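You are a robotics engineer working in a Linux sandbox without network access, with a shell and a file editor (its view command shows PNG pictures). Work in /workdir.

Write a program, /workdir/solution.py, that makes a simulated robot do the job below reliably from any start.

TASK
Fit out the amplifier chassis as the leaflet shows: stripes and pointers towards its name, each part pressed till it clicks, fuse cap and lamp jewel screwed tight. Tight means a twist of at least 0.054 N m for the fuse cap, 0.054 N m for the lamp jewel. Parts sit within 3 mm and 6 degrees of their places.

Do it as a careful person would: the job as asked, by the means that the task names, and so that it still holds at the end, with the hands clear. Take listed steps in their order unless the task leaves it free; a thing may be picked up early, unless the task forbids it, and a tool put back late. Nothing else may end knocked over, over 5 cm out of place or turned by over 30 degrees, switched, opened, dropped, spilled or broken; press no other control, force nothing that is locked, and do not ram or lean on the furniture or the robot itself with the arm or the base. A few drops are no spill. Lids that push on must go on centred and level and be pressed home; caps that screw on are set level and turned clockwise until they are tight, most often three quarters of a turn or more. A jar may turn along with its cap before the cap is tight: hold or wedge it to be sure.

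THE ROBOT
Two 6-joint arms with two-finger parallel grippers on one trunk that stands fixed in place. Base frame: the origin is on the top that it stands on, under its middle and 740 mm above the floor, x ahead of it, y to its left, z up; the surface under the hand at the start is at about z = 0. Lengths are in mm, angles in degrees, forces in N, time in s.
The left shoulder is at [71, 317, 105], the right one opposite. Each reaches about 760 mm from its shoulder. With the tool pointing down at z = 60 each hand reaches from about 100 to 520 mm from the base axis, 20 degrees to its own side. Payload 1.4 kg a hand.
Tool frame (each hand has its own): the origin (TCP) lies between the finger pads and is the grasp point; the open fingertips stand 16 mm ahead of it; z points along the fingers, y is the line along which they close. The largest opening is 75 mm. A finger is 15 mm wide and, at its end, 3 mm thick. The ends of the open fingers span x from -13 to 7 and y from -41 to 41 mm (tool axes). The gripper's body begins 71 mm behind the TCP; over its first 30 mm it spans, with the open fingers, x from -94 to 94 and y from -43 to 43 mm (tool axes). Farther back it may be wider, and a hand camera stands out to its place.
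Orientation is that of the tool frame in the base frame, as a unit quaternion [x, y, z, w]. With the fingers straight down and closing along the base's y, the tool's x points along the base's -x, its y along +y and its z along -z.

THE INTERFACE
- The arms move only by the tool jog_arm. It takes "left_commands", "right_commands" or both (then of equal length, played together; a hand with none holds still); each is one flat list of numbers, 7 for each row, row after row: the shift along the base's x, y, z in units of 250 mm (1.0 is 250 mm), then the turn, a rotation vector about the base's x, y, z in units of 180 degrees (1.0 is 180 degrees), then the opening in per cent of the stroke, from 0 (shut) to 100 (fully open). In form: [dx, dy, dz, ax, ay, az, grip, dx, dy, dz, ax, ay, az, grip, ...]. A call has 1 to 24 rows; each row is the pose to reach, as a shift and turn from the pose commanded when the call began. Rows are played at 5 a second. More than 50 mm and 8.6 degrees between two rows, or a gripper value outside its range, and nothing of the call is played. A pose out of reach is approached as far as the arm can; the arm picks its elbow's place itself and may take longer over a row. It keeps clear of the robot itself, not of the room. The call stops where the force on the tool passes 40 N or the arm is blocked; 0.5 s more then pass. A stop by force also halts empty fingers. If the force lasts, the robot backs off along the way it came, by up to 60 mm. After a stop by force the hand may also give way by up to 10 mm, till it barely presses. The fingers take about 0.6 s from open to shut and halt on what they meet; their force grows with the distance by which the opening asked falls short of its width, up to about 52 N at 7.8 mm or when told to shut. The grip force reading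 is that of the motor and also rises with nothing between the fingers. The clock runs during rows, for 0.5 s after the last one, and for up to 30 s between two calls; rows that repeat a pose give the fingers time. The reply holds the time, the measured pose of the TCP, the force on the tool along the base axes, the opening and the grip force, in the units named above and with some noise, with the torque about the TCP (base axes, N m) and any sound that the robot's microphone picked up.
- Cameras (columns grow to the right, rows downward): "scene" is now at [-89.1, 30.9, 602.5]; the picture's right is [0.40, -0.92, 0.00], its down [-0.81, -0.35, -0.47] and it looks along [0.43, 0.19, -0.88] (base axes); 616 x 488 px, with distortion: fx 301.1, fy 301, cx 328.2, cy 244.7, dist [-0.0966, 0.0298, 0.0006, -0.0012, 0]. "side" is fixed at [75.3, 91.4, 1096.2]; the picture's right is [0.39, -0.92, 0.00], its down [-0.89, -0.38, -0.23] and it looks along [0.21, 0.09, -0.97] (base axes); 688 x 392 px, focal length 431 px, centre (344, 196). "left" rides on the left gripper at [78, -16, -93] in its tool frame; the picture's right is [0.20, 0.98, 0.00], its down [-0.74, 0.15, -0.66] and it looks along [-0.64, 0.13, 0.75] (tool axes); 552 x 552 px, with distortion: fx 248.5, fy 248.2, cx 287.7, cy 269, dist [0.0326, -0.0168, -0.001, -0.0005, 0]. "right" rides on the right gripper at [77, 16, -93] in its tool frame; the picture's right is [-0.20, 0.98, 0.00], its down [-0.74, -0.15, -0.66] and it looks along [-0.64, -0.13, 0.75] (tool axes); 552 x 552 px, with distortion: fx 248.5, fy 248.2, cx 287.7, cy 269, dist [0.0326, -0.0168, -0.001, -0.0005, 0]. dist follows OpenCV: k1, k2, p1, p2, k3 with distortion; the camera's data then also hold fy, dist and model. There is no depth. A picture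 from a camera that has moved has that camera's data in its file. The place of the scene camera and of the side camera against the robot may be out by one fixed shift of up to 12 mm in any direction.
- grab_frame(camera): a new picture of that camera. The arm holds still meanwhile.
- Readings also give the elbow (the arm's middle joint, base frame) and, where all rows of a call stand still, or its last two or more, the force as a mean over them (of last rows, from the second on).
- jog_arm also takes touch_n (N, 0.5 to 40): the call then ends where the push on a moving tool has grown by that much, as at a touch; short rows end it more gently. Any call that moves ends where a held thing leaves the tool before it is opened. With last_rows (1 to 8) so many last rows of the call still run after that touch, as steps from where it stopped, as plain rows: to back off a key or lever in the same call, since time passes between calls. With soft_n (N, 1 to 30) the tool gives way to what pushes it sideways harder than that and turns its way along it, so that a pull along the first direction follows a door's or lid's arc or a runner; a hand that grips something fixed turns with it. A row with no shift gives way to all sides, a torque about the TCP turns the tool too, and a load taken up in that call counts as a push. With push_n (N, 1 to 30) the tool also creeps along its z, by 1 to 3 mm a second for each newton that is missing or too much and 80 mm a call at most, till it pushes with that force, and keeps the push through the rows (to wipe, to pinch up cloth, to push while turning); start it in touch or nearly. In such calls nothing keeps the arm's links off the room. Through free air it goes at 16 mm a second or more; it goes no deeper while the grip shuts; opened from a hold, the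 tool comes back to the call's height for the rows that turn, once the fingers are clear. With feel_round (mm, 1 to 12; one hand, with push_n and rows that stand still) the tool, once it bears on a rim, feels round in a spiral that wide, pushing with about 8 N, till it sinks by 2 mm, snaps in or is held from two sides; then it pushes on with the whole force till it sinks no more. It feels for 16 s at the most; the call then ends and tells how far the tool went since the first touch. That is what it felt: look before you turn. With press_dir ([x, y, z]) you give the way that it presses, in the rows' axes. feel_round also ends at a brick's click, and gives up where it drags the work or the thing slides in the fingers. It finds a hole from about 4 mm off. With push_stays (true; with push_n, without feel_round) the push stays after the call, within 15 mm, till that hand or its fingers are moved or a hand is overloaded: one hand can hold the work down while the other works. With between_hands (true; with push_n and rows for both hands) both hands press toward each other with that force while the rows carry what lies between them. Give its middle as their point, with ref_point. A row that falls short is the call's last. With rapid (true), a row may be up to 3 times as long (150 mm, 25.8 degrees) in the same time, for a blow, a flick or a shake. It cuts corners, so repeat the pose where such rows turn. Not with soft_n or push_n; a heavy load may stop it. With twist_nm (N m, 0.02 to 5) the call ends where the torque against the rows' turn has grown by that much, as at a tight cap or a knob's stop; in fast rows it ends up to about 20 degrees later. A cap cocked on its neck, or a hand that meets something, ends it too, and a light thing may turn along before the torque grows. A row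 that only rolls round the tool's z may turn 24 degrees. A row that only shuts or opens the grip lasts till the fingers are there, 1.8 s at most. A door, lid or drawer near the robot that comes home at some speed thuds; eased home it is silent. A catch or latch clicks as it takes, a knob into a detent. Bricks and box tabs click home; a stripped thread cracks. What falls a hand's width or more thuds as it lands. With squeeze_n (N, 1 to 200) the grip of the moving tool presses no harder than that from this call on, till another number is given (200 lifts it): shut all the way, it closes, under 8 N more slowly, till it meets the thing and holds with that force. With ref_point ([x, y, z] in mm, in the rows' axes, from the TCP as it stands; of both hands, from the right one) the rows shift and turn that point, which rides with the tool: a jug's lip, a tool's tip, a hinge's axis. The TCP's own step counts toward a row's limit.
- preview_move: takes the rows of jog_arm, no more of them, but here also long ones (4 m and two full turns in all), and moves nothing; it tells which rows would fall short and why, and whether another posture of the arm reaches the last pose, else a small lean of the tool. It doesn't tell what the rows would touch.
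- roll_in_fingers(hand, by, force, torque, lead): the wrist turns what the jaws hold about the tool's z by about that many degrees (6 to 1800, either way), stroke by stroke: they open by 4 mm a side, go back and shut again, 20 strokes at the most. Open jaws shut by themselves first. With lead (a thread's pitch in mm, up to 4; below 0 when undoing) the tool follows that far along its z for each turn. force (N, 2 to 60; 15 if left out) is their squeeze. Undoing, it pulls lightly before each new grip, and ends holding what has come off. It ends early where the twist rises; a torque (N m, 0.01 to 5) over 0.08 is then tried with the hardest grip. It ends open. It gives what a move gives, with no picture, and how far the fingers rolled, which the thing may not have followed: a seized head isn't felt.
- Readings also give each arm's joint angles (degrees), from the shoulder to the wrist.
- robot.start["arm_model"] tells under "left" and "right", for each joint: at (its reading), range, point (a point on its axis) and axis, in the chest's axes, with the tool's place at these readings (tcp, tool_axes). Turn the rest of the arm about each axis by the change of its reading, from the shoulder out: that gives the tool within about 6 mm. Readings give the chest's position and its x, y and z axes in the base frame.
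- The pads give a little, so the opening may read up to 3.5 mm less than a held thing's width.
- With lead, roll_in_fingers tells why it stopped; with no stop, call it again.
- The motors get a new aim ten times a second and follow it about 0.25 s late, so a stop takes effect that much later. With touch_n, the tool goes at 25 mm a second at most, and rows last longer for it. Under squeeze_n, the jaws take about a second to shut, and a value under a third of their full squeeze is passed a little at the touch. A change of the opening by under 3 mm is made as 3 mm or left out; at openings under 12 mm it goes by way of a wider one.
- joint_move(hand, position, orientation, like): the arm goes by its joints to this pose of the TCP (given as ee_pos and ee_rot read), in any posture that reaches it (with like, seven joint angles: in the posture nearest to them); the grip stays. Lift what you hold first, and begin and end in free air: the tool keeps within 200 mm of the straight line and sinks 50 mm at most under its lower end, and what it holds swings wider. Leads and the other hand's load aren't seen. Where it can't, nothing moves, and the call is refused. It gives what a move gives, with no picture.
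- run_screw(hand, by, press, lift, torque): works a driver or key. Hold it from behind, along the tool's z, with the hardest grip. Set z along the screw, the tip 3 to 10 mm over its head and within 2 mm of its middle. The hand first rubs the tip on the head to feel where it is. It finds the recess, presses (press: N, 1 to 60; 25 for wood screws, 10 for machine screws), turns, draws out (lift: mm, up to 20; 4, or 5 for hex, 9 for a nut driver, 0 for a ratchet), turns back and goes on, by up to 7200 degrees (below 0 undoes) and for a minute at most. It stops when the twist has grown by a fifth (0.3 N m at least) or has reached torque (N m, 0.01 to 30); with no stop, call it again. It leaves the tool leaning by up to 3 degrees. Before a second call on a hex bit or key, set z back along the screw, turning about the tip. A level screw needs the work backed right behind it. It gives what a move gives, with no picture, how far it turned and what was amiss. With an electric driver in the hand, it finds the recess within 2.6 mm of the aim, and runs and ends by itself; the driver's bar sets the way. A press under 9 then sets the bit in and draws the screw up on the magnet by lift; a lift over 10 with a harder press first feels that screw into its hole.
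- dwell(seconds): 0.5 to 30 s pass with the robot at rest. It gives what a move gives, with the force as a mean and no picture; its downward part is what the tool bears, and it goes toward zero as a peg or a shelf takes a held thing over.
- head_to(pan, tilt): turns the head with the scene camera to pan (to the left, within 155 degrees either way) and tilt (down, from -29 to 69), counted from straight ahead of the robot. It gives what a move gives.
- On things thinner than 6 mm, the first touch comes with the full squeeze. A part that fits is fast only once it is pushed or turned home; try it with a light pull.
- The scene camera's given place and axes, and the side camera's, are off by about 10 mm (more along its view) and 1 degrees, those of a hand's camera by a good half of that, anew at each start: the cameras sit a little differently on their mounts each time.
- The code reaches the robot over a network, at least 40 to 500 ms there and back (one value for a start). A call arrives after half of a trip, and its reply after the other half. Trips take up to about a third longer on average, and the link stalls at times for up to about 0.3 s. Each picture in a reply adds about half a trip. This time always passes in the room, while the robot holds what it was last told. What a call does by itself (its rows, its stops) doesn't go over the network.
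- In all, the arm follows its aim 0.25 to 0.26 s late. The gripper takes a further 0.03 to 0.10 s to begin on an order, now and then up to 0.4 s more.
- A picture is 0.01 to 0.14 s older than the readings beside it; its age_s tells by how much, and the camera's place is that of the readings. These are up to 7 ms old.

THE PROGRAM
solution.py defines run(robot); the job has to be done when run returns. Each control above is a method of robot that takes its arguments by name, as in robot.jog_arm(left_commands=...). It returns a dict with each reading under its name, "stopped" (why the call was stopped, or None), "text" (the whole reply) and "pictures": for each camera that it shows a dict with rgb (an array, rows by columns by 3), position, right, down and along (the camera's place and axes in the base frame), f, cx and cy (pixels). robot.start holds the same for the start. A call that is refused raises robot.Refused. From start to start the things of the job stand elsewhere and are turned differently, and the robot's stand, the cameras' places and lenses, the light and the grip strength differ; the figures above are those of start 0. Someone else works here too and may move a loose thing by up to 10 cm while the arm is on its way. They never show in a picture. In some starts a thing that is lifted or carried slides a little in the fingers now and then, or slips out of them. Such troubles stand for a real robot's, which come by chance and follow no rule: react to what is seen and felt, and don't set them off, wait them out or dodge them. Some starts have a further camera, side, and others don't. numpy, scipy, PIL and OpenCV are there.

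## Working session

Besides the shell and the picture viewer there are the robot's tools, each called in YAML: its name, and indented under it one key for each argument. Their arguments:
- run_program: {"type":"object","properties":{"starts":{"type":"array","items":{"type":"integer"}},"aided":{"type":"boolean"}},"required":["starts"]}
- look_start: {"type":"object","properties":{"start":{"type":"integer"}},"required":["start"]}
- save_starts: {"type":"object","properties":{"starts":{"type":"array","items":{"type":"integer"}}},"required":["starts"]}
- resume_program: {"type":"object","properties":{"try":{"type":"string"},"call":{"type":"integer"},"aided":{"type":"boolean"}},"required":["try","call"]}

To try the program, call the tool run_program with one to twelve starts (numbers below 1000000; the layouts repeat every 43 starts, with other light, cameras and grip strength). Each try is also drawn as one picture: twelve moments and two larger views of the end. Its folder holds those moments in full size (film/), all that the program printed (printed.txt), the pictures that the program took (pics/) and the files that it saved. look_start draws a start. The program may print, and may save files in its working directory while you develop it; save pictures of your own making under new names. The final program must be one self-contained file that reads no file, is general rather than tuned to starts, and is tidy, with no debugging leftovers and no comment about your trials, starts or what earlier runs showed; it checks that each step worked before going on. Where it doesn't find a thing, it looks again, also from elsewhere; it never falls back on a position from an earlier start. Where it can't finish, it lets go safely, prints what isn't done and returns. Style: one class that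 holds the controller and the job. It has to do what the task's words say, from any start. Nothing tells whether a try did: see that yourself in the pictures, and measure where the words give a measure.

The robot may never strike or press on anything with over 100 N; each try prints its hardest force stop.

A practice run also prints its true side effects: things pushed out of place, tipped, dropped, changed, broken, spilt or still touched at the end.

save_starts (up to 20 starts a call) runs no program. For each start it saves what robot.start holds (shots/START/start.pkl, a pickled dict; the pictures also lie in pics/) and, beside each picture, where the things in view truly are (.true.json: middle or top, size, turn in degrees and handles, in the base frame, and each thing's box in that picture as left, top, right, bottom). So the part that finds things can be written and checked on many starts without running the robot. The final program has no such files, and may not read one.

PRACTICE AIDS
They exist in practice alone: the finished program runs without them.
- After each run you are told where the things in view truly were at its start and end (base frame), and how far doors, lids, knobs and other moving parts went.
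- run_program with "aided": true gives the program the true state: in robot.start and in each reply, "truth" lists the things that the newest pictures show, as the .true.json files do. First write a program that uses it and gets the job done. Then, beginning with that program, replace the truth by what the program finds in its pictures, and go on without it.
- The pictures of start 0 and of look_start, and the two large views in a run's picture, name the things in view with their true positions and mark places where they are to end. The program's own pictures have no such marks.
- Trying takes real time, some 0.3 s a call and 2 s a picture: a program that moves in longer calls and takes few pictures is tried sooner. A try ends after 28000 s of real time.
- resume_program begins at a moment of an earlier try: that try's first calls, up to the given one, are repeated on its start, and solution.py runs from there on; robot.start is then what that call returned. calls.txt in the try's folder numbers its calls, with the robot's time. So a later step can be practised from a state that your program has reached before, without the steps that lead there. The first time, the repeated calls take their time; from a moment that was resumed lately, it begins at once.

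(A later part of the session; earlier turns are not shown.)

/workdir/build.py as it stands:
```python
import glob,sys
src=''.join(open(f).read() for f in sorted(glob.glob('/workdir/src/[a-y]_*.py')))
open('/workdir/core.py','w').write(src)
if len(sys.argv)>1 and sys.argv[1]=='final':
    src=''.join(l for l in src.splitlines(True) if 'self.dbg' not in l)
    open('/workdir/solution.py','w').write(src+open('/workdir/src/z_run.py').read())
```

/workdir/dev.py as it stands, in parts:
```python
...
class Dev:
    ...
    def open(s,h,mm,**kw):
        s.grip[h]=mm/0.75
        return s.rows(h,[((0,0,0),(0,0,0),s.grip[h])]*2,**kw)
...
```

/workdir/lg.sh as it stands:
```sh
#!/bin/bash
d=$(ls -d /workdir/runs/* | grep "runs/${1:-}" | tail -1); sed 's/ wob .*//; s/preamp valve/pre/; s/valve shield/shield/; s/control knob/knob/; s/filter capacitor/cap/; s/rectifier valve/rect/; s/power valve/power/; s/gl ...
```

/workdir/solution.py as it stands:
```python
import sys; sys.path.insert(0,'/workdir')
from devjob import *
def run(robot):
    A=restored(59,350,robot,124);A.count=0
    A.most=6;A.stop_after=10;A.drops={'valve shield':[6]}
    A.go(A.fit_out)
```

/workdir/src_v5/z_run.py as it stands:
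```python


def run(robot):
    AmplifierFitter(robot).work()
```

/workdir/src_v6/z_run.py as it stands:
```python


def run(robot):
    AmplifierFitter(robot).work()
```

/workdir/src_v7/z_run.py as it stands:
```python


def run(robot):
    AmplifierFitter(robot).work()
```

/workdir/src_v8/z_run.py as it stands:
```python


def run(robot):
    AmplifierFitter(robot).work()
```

```bash
cd /workdir && ./lg.sh 064 | grep -A120 "DROP" | cut -c1-150 | grep -v "settle\| gap \|match None" | head -60
```

```text
 366 840s DROP shield [-23.6 -296 51.1]
 367 841s ! heard: thud
 368 843s SETBACK dropped on purpose
 368 843s === seat 10 shield cpu 3
 368 843s LOCATE shield [-25.3 -295.7 51.1]
 420 1094s match shield at [-16 -288.2 -32.1] yaw -138.6 tilt 90.3 head 46 | err [-1.7 -2.3 -1.2] T 46 tilt 90 foot -50
 448 1222s SETBACK a shield is not to be found
 448 1222s === seat 10 shield cpu 230
 448 1222s LOCATE shield [-24.6 -295.7 51.1]
 458 1243s match shield at [-16.4 -285.9 -25.8] yaw -135.7 tilt 93.7 head 45 | err [-2 -0.2 3.2] T 46 tilt 90 foot -50
 466 1266s match shield at [-16.3 -286.1 -31.7] yaw 45.2 tilt 89.7 head 45 | err [-1.7 -0.5 -0.5] T 46 tilt 90 foot -50
 466 1266s m True 0.36 0.32 shield at [-16.1 -286.2 -31.4] yaw 45.2 tilt 88.4 head 45 | err [-1.6 -0.5 0.5] T 46 tilt 90 foot -50 marks 3
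 466 1266s plan shield [-16.1 -286.2 -31.4] left cost 37.7 tilt 70 az 0 h 23 yaw 0 via [-40 -100 0] 1.5s
 466 1266s PICK left shield at [-16.1 -286.2 -31.4] yaw 45.2 tilt 88.4 head 45 | err [-1.6 -0.5 0.5] T 46 tilt 90 foot -50
 473 1297s m True 0.33 0.37 shield at [-15.3 -286 -30.4] yaw -134 tilt 91 head 47 | err [-1.3 0.2 0] T 46 tilt 90 foot -50 marks 2
 479 1312s m True 0.42 0.33 shield at [-15.7 -285.3 -30.7] yaw -133.7 tilt 90.8 head 46 | err [-1.6 0.8 -0.1] T 46 tilt 90 foot -50 marks 0
 485 1325s m True 0.42 0.35 shield at [-15.7 -285.1 -30.9] yaw -133.8 tilt 90.5 head 46 | err [-1.5 1 -0.2] T 46 tilt 90 foot -50 marks 0
 491 1339s m True 0.45 0.35 shield at [-15.6 -285.3 -30.8] yaw -133.7 tilt 90.7 head 46 | err [-1.5 0.8 -0.2] T 46 tilt 90 foot -50 marks 0
 495 1346s opening 26.2
 495 1346s PUT [-40 -100 0] yaw -0
 499 1358s held shield at [-39.9 -99.9 24.3] yaw -0.6 | err [1.1 1 0.3] T -62 tilt 1 foot 24 sup 0.34 0.29 apart 0.7 marks 0
 503 1368s held shield at [-40.8 -99.5 3.9] yaw -0.5 | err [1.3 0.5 0.9] T -62 tilt 1 foot 3 sup 0.31 0.26 apart 0.2 marks 0
 505 1374s lower [1.3 -2.3 -1.2] F [-0.7 -0.2 1.4]
 510 1380s m True 0.03 0.41 shield at [-35 -101.3 0] yaw -0.4 | err [5 0.8 2] T -61 tilt 0 foot -2 marks 0
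 510 1380s === seat 10 shield cpu 255
 511 1383s plan shield [-35 -101.3 0] left cost 8.5 tilt 10 az -50 h 52 yaw 0 final 0.2s
 511 1383s PICK left shield at [-35 -101.3 0] yaw -0.4 | err [5 0.8 2] T -61 tilt 0 foot -2
 516 1396s m True 0.18 0.40 shield at [-40.9 -100.8 0] yaw -0.4 | err [-1 1.2 2] T -61 tilt 0 foot -2 marks 5
 520 1405s m True 0.50 0.39 shield at [-41.4 -100.8 0] yaw -0.4 | err [-1.4 1.2 2] T -61 tilt 0 foot -2 marks 4
 523 1410s opening 26.9
 523 1410s PUT [-70 18 -1.5] yaw 0
 527 1420s held shield at [-69.6 18.1 84.2] yaw 0 tilt 0.2 | err [-0.7 1 1.2] T -61 tilt 0 foot 82 sup 0.39 0.39 apart 1.4 marks 7
 530 1426s held shield at [-71 17.7 63.9] yaw -0.2 tilt 0.2 | err [-1 1.6 1.9] T -61 tilt 0 foot 62 sup 0.35 0.33 apart 1.2 marks 7
 533 1439s lower [-0.7 1 2.8] F [0.5 0.9 2.9]
 537 1447s ! heard: snap
 538 1449s press True [-1 1.2 1.6]
 540 1453s === seat 11 fuse cpu 258
 540 1453s exit
 540 1453s done 11 cpu 258
```

```bash
cd /workdir && cp -r src src_v9 && python3 build.py final && wc solution.py && (python3 -m pyflakes solution.py 2>&1 | head); grep -n -i "dbg\|truth\|open(\|pickle\|debug\|trial\|start [0-9]\|run [0-9]\|TODO\|^class \|import \|print(" solution.py; awk 'length>140' solution.py | wc -l; python3 - <<'E'
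import ast,re
s=open('/workdir/solution.py').read();t=ast.parse(s)
names=[n.name for n in ast.walk(t) if isinstance(n,ast.FunctionDef)]+[x.id for n in t.body if isinstance(n,ast.Assign) for x in n.targets if isinstance(x,ast.Name)]
print('unused',[n for n in names if len(re.findall(r'\b'+n+r'\b',s))<2])
E
sed -n '/^def mark_picture/,/^def edge_cand/p' solution.py; sed -n '/------ moving about\|def things/,/------ choosing/p' solution.py | head -5; grep -n "^ *# " solution.py | grep -v -- "-----" | sed -n 1,60p | cut -c1-150 | tail -12
```

```text
  2309  15275 128213 solution.py
python3.13: No module named pyflakes
2:import re
3:from itertools import product
4:from types import SimpleNamespace
6:import cv2
7:import numpy as np
8:from PIL import Image, ImageDraw, ImageFont
9:from scipy.linalg import block_diag
10:from scipy.optimize import least_squares
11:from scipy.spatial.transform import Rotation
687:class AmplifierFitter:
2196:                    print(setback)
2281:                print(setback)
2301:            print("the chassis was not found, so nothing is fitted")
2305:        print("not fitted: " + ", ".join(missing) if missing else "the chassis is fitted out")
1
unused ['__init__']
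def mark_picture(name, width, height):
    """What a name or a socket of the chassis looks like from above, and the mask of what counts."""
    fine = MARK_PITCH / 8
    grid = level_grid(0, height / 2 + 1.5, width / 2 + 1, MARK_PITCH)
    rows, columns = grid.shape[:2]
    canvas = np.zeros((rows * 8, columns * 8), np.float32)
    mask = np.ones((rows, columns), np.float32)
    if name in PIN_RINGS:
        radius, hole, angles = PIN_RINGS[name]
        for angle in np.radians(angles):
            spot = np.array(canvas.shape[::-1]) / 2 - 0.5 - radius / fine * np.array([np.sin(angle), np.cos(angle)])
            cv2.circle(canvas, np.round(spot * 16).astype(int), round(hole / fine * 16), -1, -1, shift=4)
        mask *= np.abs(np.linalg.norm(grid, axis=-1) - radius - 0.5) < 2.8
    else:
        sheet = Image.new("L", (700, 140))
        ImageDraw.Draw(sheet).text((20, 10), name, 255, ImageFont.load_default(90), stroke_width=4)
        size = (2 * round(width / fine / 2), 2 * round(height / fine / 2))
        top, left = (canvas.shape[0] - size[1]) // 2, (canvas.shape[1] - size[0]) // 2
        canvas[top:top + size[1], left:left + size[0]] = np.array(sheet.crop(sheet.getbbox()).resize(size)) / 255
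    return cv2.GaussianBlur(cv2.resize(canvas, (columns, rows), interpolation=cv2.INTER_AREA), (0, 0), 1.0), mask


def edge_candidates(view, pixels, normals, signs, reach):
    def things(self, without):
        """Clouds of points on all that is known to stand on the table, apart from some parts."""
        clouds = [self.leaflet(1.3), *(carry(self.chassis, box_points(*box, top, top, 1.3)) for *box, top in FURNITURE)]
        for spot in self.seats + self.holders:
            if spot.fixture:
100:# stem: how deep it sits in its socket; rest: how far above its seat it stays unless pressed or screwed;
101:# clarity: how well its outline shows; blur: by how much a wrong pose may by chance fit a picture of it better than the right one;
102:# push: what presses it home (N); slots: where it waits (tray, x, y, height); seats: where it goes on the chassis.
175:# The first views: hand, what it looks at (in the chassis' frame), from how far.
180:# What the hands keep clear of till they have seen the parts: from and to along x and y, top.
183:# How far ahead of the TCP a part may be held that is taken from the side.
185:# What a move costs more that ends in a stopover, in which the hand's camera does not see the part's stripe,
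186:# or whose grasp is much like one that has just failed.
188:# The cost of a move from which on it pays to take a neighbour out of the way first.
190:# How far (mm, degrees) the command may lie beyond the tool in a push; any further, and the arm counts as blocked.
192:# Where a part is tried, in turn, round the place where its socket is seen: along the camera's sight and across it.
194:# The twist beyond that of the loose thread at which a cap counts as tight (N m).
```

```bash
cd /workdir && cp solution.py final_a.py && md5sum solution.py && ls runs | sed 's/.*start//' | sort -n | uniq | tr '\n' ' '; ls shots | sort -n | tail -3
```

```text
fb8390b6381e44705766dc57433e4b30  solution.py
0 1 3 5 8 9 10 11 14 15 16 18 20 24 28 32 34 42 87 88 89 90 91 92 93 94 95 96 97 98 99 100 101 102 103 104 105 106 107 108 109 110 111 112 113 114 115 116 117 118 119 120 121 122 123 124 125 126 127 128 57
58
59
```

run_program:
  starts: [1000,1004,1008,1012,1016,1020]

```text
start 1000: the program ran to its end; ended at 1901 s after 840 calls; force stops 0; side effects: va fuse cap is still touched; picture: runs/065_start1000/film.png
truly, at the start (base frame, mm): filter capacitor middle [338.0, 678.0, 21.0], turned 90.0 degrees; filter capacitor middle [340.0, 480.0, 44.0], turned -80.0 degrees; rectifier valve middle [448.0, 573.0, 24.0], turned -159.0 degrees; power valve middle [416.0, 559.0, 51.0], turned -96.0 degrees; power valve middle [417.0, 480.0, 51.0], turned -95.0 degrees; preamp valve middle [263.0, 640.0, 38.0], turned -81.0 degrees; preamp valve middle [263.0, 560.0, 38.0], turned -102.0 degrees; preamp valve middle [263.0, 480.0, 38.0], turned -82.0 degrees; valve shield middle [417.0, 20.0, 37.0], turned -83.0 degrees; valve shield middle [417.0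, -60.0, 37.0], turned -91.0 degrees; valve shield middle [417.0, -140.0, 37.0], turned -95.0 degrees; control knob middle [340.0, 20.0, 15.0], turned -95.0 degrees; control knob middle [340.0, -60.0, 15.0], turned -96.0 degrees; control knob middle [340.0, -140.0, 15.0], turned -91.0 degrees; fuse cap middle [263.0, -60.0, 18.0], turned -90.0 degrees; lamp jewel middle [263.0, -140.0, 15.0], turned -90.0 degrees
truly, at the end (base frame, mm): glass fuse middle [336.0, 166.0, 66.0], turned -109.0 degrees; filter capacitor middle [412.0, 281.0, 87.0], turned -90.0 degrees; filter capacitor middle [412.0, 219.0, 87.0], turned -90.0 degrees; rectifier valve middle [341.0, 358.0, 99.0], turned -90.0 degrees; power valve middle [339.0, 290.0, 94.0], turned -89.0 degrees; power valve middle [339.0, 222.0, 94.0], turned -90.0 degrees; preamp valve middle [270.0, 372.0, 81.0], turned -89.0 degrees; preamp valve middle [270.0, 320.0, 81.0], turned -91.0 degrees; preamp valve middle [270.0, 268.0, 81.0], turned -92.0 degrees; valve shield middle [270.0, 372.0, 80.0], turned -93.0 degrees; valve shield middle [270.0, 320.0, 80.0], turned -111.0 degrees; valve shield middle [270.0, 268.0, 80.0], turned -36.0 degrees; control knob middle [340.0, 20.0, 15.0], turned -95.0 degrees; control knob middle [340.0, -60.0, 15.0], turned -96.0 degrees; control knob middle [340.0, -140.0, 15.0], turned -91.0 degrees; fuse cap middle [336.0, 159.0, 109.0], turned 150.0 degrees
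a preamp valve stands otherwise than it seemed
the fuse cap is not on its thread
the fuse cap is not on its thread
a fuse cap sits too badly in the fingers
there is no place to put a fuse cap down
there is no place to put a fuse cap down
there is no place to put a fuse cap down
there is no place to put a fuse cap down
there is no place to put a fuse cap down
there is no place to put a fuse cap down
there is no place to put a fuse cap down
there is no place to put a fuse cap down
there is no place to put a fuse cap down
there is no place to put a fuse cap down
there is no place to put a fuse cap down
there is no place to put a fuse cap down
there is no place to put a fuse cap down
there is no place to put a fuse cap down
there is no place to put a fuse cap down
there is no place to put a fuse cap down
there is no place to put a fuse cap down
there is no place to put a fuse cap down
there is no place to put a fuse cap down
there is no place to put a fuse cap down
there is no place to put a fuse cap down
there is no place to put a fuse cap down
there is no place to put a fuse cap down
there is no place to put a fuse cap down
there is no place to put a fuse cap down
there is no place to put a fuse cap down
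there is no place to put a fuse cap down
there is no place to put a fuse cap down
there is no place to put a fuse cap down
not fitted: fuse cap, control knob, control knob, control knob

start 1004: the program ran to its end; ended at 2051 s after 880 calls; force stops 0; side effects: none; picture: runs/065_start1004/film.png
truly, at the start (base frame, mm): filter capacitor middle [340.0, 390.0, 44.0], turned -87.0 degrees; filter capacitor middle [340.0, 230.0, 44.0], turned -80.0 degrees; rectifier valve middle [339.0, 569.0, 19.0], turned 130.0 degrees; power valve middle [417.0, 310.0, 51.0], turned -97.0 degrees; power valve middle [417.0, 230.0, 51.0], turned -95.0 degrees; preamp valve middle [263.0, 390.0, 38.0], turned -81.0 degrees; preamp valve middle [263.0, 310.0, 38.0], turned -102.0 degrees; preamp valve middle [263.0, 230.0, 38.0], turned -82.0 degrees; valve shield middle [417.0, -230.0, 37.0], turned -83.0 degrees; valve shield middle [417.0, -310.0, 37.0], turned -91.0 degrees; valve shield middle [417.0, -390.0, 37.0], turned -95.0 degrees; control knob middle [340.0, -230.0, 15.0], turned -95.0 degrees; control knob middle [340.0, -310.0, 15.0], turned -96.0 degrees; control knob middle [340.0, -390.0, 15.0], turned -91.0 degrees; fuse cap middle [263.0, -310.0, 18.0], turned -90.0 degrees; lamp jewel middle [263.0, -390.0, 15.0], turned -90.0 degrees
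truly, at the end (base frame, mm): glass fuse middle [336.0, -83.0, 66.0], turned -90.0 degrees; filter capacitor middle [412.0, 31.0, 87.0], turned -90.0 degrees; filter capacitor middle [412.0, -31.0, 87.0], turned -90.0 degrees; rectifier valve middle [339.0, 108.0, 99.0], turned -89.0 degrees; power valve middle [339.0, -28.0, 94.0], turned -90.0 degrees; power valve middle [340.0, 40.0, 94.0], turned -90.0 degrees; preamp valve middle [270.0, 18.0, 81.0], turned -91.0 degrees; preamp valve middle [270.0, 122.0, 81.0], turned -88.0 degrees; preamp valve middle [270.0, 70.0, 81.0], turned -89.0 degrees; valve shield middle [270.0, 122.0, 80.0], turned 146.0 degrees; valve shield middle [270.0, 70.0, 80.0], turned -31.0 degrees; valve shield middle [270.0, 18.0, 80.0], turned -14.0 degrees; control knob middle [270.0, -32.0, 60.0], turned -90.0 degrees; control knob middle [270.0, -78.0, 60.0], turned -90.0 degrees; control knob middle [270.0, -124.0, 60.0], turned -90.0 degrees; fuse cap middle [336.0, -83.0, 75.0], turned -89.0 degrees
the chassis is fitted out

start 1008: the program ran to its end; ended at 2036 s after 803 calls; force stops 0; side effects: none; picture: runs/065_start1008/film.png
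truly, at the start (base frame, mm): filter capacitor middle [340.0, 590.0, 44.0], turned -87.0 degrees; filter capacitor middle [340.0, 430.0, 44.0], turned -80.0 degrees; rectifier valve middle [417.0, 590.0, 56.0], turned -83.0 degrees; power valve middle [417.0, 510.0, 51.0], turned -97.0 degrees; power valve middle [417.0, 430.0, 51.0], turned -95.0 degrees; preamp valve middle [263.0, 590.0, 38.0], turned -81.0 degrees; preamp valve middle [263.0, 510.0, 38.0], turned -102.0 degrees; preamp valve middle [263.0, 430.0, 38.0], turned -82.0 degrees; valve shield middle [417.0, -30.0, 37.0], turned -83.0 degrees; valve shield middle [417.0, -110.0, 37.0], turned -91.0 degrees; valve shield middle [417.0, -190.0, 37.0], turned -95.0 degrees; control knob middle [340.0, -30.0, 15.0], turned -95.0 degrees; control knob middle [340.0, -110.0, 15.0], turned -96.0 degrees; control knob middle [340.0, -190.0, 15.0], turned -91.0 degrees; fuse cap middle [263.0, -110.0, 18.0], turned -90.0 degrees; lamp jewel middle [263.0, -190.0, 15.0], turned -90.0 degrees
truly, at the end (base frame, mm): filter capacitor middle [412.0, 231.0, 87.0], turned -90.0 degrees; filter capacitor middle [412.0, 169.0, 87.0], turned -90.0 degrees; rectifier valve middle [340.0, 308.0, 99.0], turned -91.0 degrees; power valve middle [340.0, 240.0, 94.0], turned -90.0 degrees; power valve middle [340.0, 172.0, 94.0], turned -89.0 degrees; preamp valve middle [270.0, 270.0, 81.0], turned -91.0 degrees; preamp valve middle [270.0, 218.0, 81.0], turned -92.0 degrees; valve shield middle [270.0, 322.0, 80.0], turned -122.0 degrees; valve shield middle [270.0, 270.0, 80.0], turned -108.0 degrees; valve shield middle [270.0, 218.0, 80.0], turned -45.0 degrees; control knob middle [270.0, 168.0, 60.0], turned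 -91.0 degrees; control knob middle [270.0, 122.0, 60.0], turned -91.0 degrees; control knob middle [270.0, 76.0, 60.0], turned -89.0 degrees; fuse cap middle [336.0, 117.0, 75.0], turned 94.0 degrees; lamp jewel middle [324.0, 72.0, 61.0], turned -140.0 degrees; valve tray middle [340.0, 510.0, 10.0], turned -90.0 degrees
a fuse cap is not where it was
the chassis is fitted out

start 1012: the program ran to its end; ended at 2110 s after 863 calls; force stops 0; side effects: none; picture: runs/065_start1012/film.png
truly, at the start (base frame, mm): filter capacitor middle [351.0, 622.0, 23.0], turned -82.0 degrees; filter capacitor middle [340.0, 430.0, 44.0], turned -80.0 degrees; rectifier valve middle [417.0, 590.0, 56.0], turned -83.0 degrees; power valve middle [417.0, 510.0, 51.0], turned -97.0 degrees; power valve middle [417.0, 430.0, 51.0], turned -95.0 degrees; preamp valve middle [263.0, 590.0, 38.0], turned -81.0 degrees; preamp valve middle [263.0, 510.0, 38.0], turned -102.0 degrees; preamp valve middle [263.0, 430.0, 38.0], turned -82.0 degrees; valve shield middle [417.0, -30.0, 37.0], turned -83.0 degrees; valve shield middle [417.0, -110.0, 37.0], turned -91.0 degrees; valve shield middle [417.0, -190.0, 37.0], turned -95.0 degrees; control knob middle [340.0, -30.0, 15.0], turned -95.0 degrees; control knob middle [340.0, -110.0, 15.0], turned -96.0 degrees; control knob middle [340.0, -190.0, 15.0], turned -91.0 degrees; fuse cap middle [263.0, -110.0, 18.0], turned -90.0 degrees; lamp jewel middle [263.0, -190.0, 15.0], turned -90.0 degrees
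truly, at the end (base frame, mm): filter capacitor middle [412.0, 231.0, 87.0], turned -90.0 degrees; filter capacitor middle [412.0, 169.0, 87.0], turned -90.0 degrees; rectifier valve middle [340.0, 308.0, 99.0], turned -91.0 degrees; power valve middle [340.0, 240.0, 94.0], turned -89.0 degrees; power valve middle [340.0, 172.0, 94.0], turned -90.0 degrees; preamp valve middle [270.0, 322.0, 81.0], turned -87.0 degrees; preamp valve middle [270.0, 270.0, 81.0], turned -89.0 degrees; preamp valve middle [270.0, 218.0, 81.0], turned -90.0 degrees; valve shield middle [270.0, 322.0, 80.0], turned -152.0 degrees; valve shield middle [270.0, 270.0, 80.0], turned -110.0 degrees; valve shield middle [270.0, 218.0, 80.0], turned -17.0 degrees; control knob middle [270.0, 168.0, 60.0], turned -90.0 degrees; control knob middle [270.0, 122.0, 60.0], turned -90.0 degrees; control knob middle [270.0, 76.0, 60.0], turned -92.0 degrees; fuse cap middle [336.0, 117.0, 75.0], turned 90.0 degrees; lamp jewel middle [324.0, 72.0, 61.0], turned 80.0 degrees
the chassis is fitted out

start 1016: the program ran to its end; ended at 1489 s after 500 calls; force stops 0; side effects: va power1 is still touched; picture: runs/065_start1016/film.png
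truly, at the start (base frame, mm): filter capacitor middle [340.0, 590.0, 44.0], turned -87.0 degrees; filter capacitor middle [340.0, 430.0, 44.0], turned -80.0 degrees; rectifier valve middle [417.0, 590.0, 56.0], turned -83.0 degrees; power valve middle [425.0, 551.0, 21.0], turned 65.0 degrees; power valve middle [417.0, 430.0, 51.0], turned -95.0 degrees; preamp valve middle [263.0, 590.0, 38.0], turned -81.0 degrees; preamp valve middle [263.0, 510.0, 38.0], turned -102.0 degrees; preamp valve middle [263.0, 430.0, 38.0], turned -82.0 degrees; valve shield middle [417.0, -30.0, 37.0], turned -83.0 degrees; valve shield middle [417.0, -110.0, 37.0], turned -91.0 degrees; valve shield middle [417.0, -190.0, 37.0], turned -95.0 degrees; control knob middle [340.0, -30.0, 15.0], turned -95.0 degrees; control knob middle [340.0, -110.0, 15.0], turned -96.0 degrees; control knob middle [340.0, -190.0, 15.0], turned -91.0 degrees; fuse cap middle [263.0, -110.0, 18.0], turned -90.0 degrees; lamp jewel middle [263.0, -190.0, 15.0], turned -90.0 degrees
truly, at the end (base frame, mm): filter capacitor middle [412.0, 231.0, 87.0], turned -90.0 degrees; filter capacitor middle [412.0, 169.0, 87.0], turned -90.0 degrees; rectifier valve middle [340.0, 308.0, 99.0], turned -90.0 degrees; power valve middle [156.0, 586.0, 32.0], turned 144.0 degrees; power valve middle [341.0, 172.0, 94.0], turned -90.0 degrees; preamp valve middle [264.0, 590.0, 38.0], turned -81.0 degrees; preamp valve middle [264.0, 510.0, 38.0], turned -102.0 degrees; preamp valve middle [264.0, 430.0, 38.0], turned -82.0 degrees; valve shield middle [417.0, -30.0, 37.0], turned -83.0 degrees; valve shield middle [417.0, -110.0, 37.0], turned -91.0 degrees; valve shield middle [417.0, -190.0, 37.0], turned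 -95.0 degrees; control knob middle [340.0, -30.0, 15.0], turned -95.0 degrees; control knob middle [340.0, -110.0, 15.0], turned -96.0 degrees; control knob middle [340.0, -190.0, 15.0], turned -91.0 degrees; fuse cap middle [263.0, -110.0, 18.0], turned -90.0 degrees; lamp jewel middle [263.0, -190.0, 15.0], turned -90.0 degrees
a power valve stands otherwise than it seemed
the left hand is caught on something
the left hand is caught on something
the left hand is caught on something
the left hand is caught on something
the left hand is caught on something
the left hand is caught on something
the left hand is caught on something
the left hand is caught on something
the left hand is caught on something
the left hand is caught on something
the left hand is caught on something
the left hand is caught on something
the left hand is caught on something
the left hand is caught on something
the left hand is caught on something
the left hand is caught on something
the left hand is caught on something
the left hand is caught on something
the left hand is caught on something
the left hand is caught on something
the left hand is caught on something
the left hand is caught on something
the left hand is caught on something
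the left hand is caught on something
the left hand is caught on something
the left hand is caught on something
the left hand is caught on something
the left hand is caught on something
the left hand is caught on something
not fitted: power valve, preamp valve, preamp valve, preamp valve, valve shield, valve shield, valve shield, glass fuse, lamp jewel, fuse cap, control knob, control knob, control knob

start 1020: the program ran to its end; ended at 2131 s after 842 calls; force stops 0; side effects: none; picture: runs/065_start1020/film.png
truly, at the start (base frame, mm): filter capacitor middle [340.0, 390.0, 44.0], turned -87.0 degrees; filter capacitor middle [340.0, 230.0, 44.0], turned -80.0 degrees; rectifier valve middle [441.0, 414.0, 26.0], turned -94.0 degrees; power valve middle [417.0, 310.0, 51.0], turned -97.0 degrees; power valve middle [417.0, 230.0, 51.0], turned -95.0 degrees; preamp valve middle [263.0, 390.0, 38.0], turned -81.0 degrees; preamp valve middle [263.0, 310.0, 38.0], turned -102.0 degrees; preamp valve middle [263.0, 230.0, 38.0], turned -82.0 degrees; valve shield middle [417.0, -230.0, 37.0], turned -83.0 degrees; valve shield middle [417.0, -310.0, 37.0], turned -91.0 degrees; valve shield middle [417.0, -390.0, 37.0], turned -95.0 degrees; control knob middle [340.0, -230.0, 15.0], turned -95.0 degrees; control knob middle [340.0, -310.0, 15.0], turned -96.0 degrees; control knob middle [340.0, -390.0, 15.0], turned -91.0 degrees; fuse cap middle [263.0, -310.0, 18.0], turned -90.0 degrees; lamp jewel middle [263.0, -390.0, 15.0], turned -90.0 degrees
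truly, at the end (base frame, mm): filter capacitor middle [411.0, 31.0, 87.0], turned -90.0 degrees; filter capacitor middle [412.0, -31.0, 87.0], turned -90.0 degrees; rectifier valve middle [340.0, 108.0, 99.0], turned -90.0 degrees; power valve middle [340.0, -28.0, 94.0], turned -91.0 degrees; power valve middle [340.0, 40.0, 94.0], turned -90.0 degrees; preamp valve middle [270.0, 18.0, 81.0], turned -91.0 degrees; preamp valve middle [270.0, 122.0, 81.0], turned -89.0 degrees; preamp valve middle [270.0, 70.0, 81.0], turned -90.0 degrees; valve shield middle [270.0, 122.0, 80.0], turned 17.0 degrees; valve shield middle [270.0, 70.0, 80.0], turned -89.0 degrees; valve shield middle [270.0, 18.0, 80.0], turned -14.0 degrees; control knob middle [270.0, -32.0, 60.0], turned -90.0 degrees; control knob middle [270.0, -78.0, 60.0], turned -88.0 degrees; control knob middle [270.0, -124.0, 60.0], turned -89.0 degrees; fuse cap middle [336.0, -83.0, 75.0], turned -89.0 degrees; lamp jewel middle [324.0, -128.0, 61.0], turned -150.0 degrees
the chassis is fitted out
```

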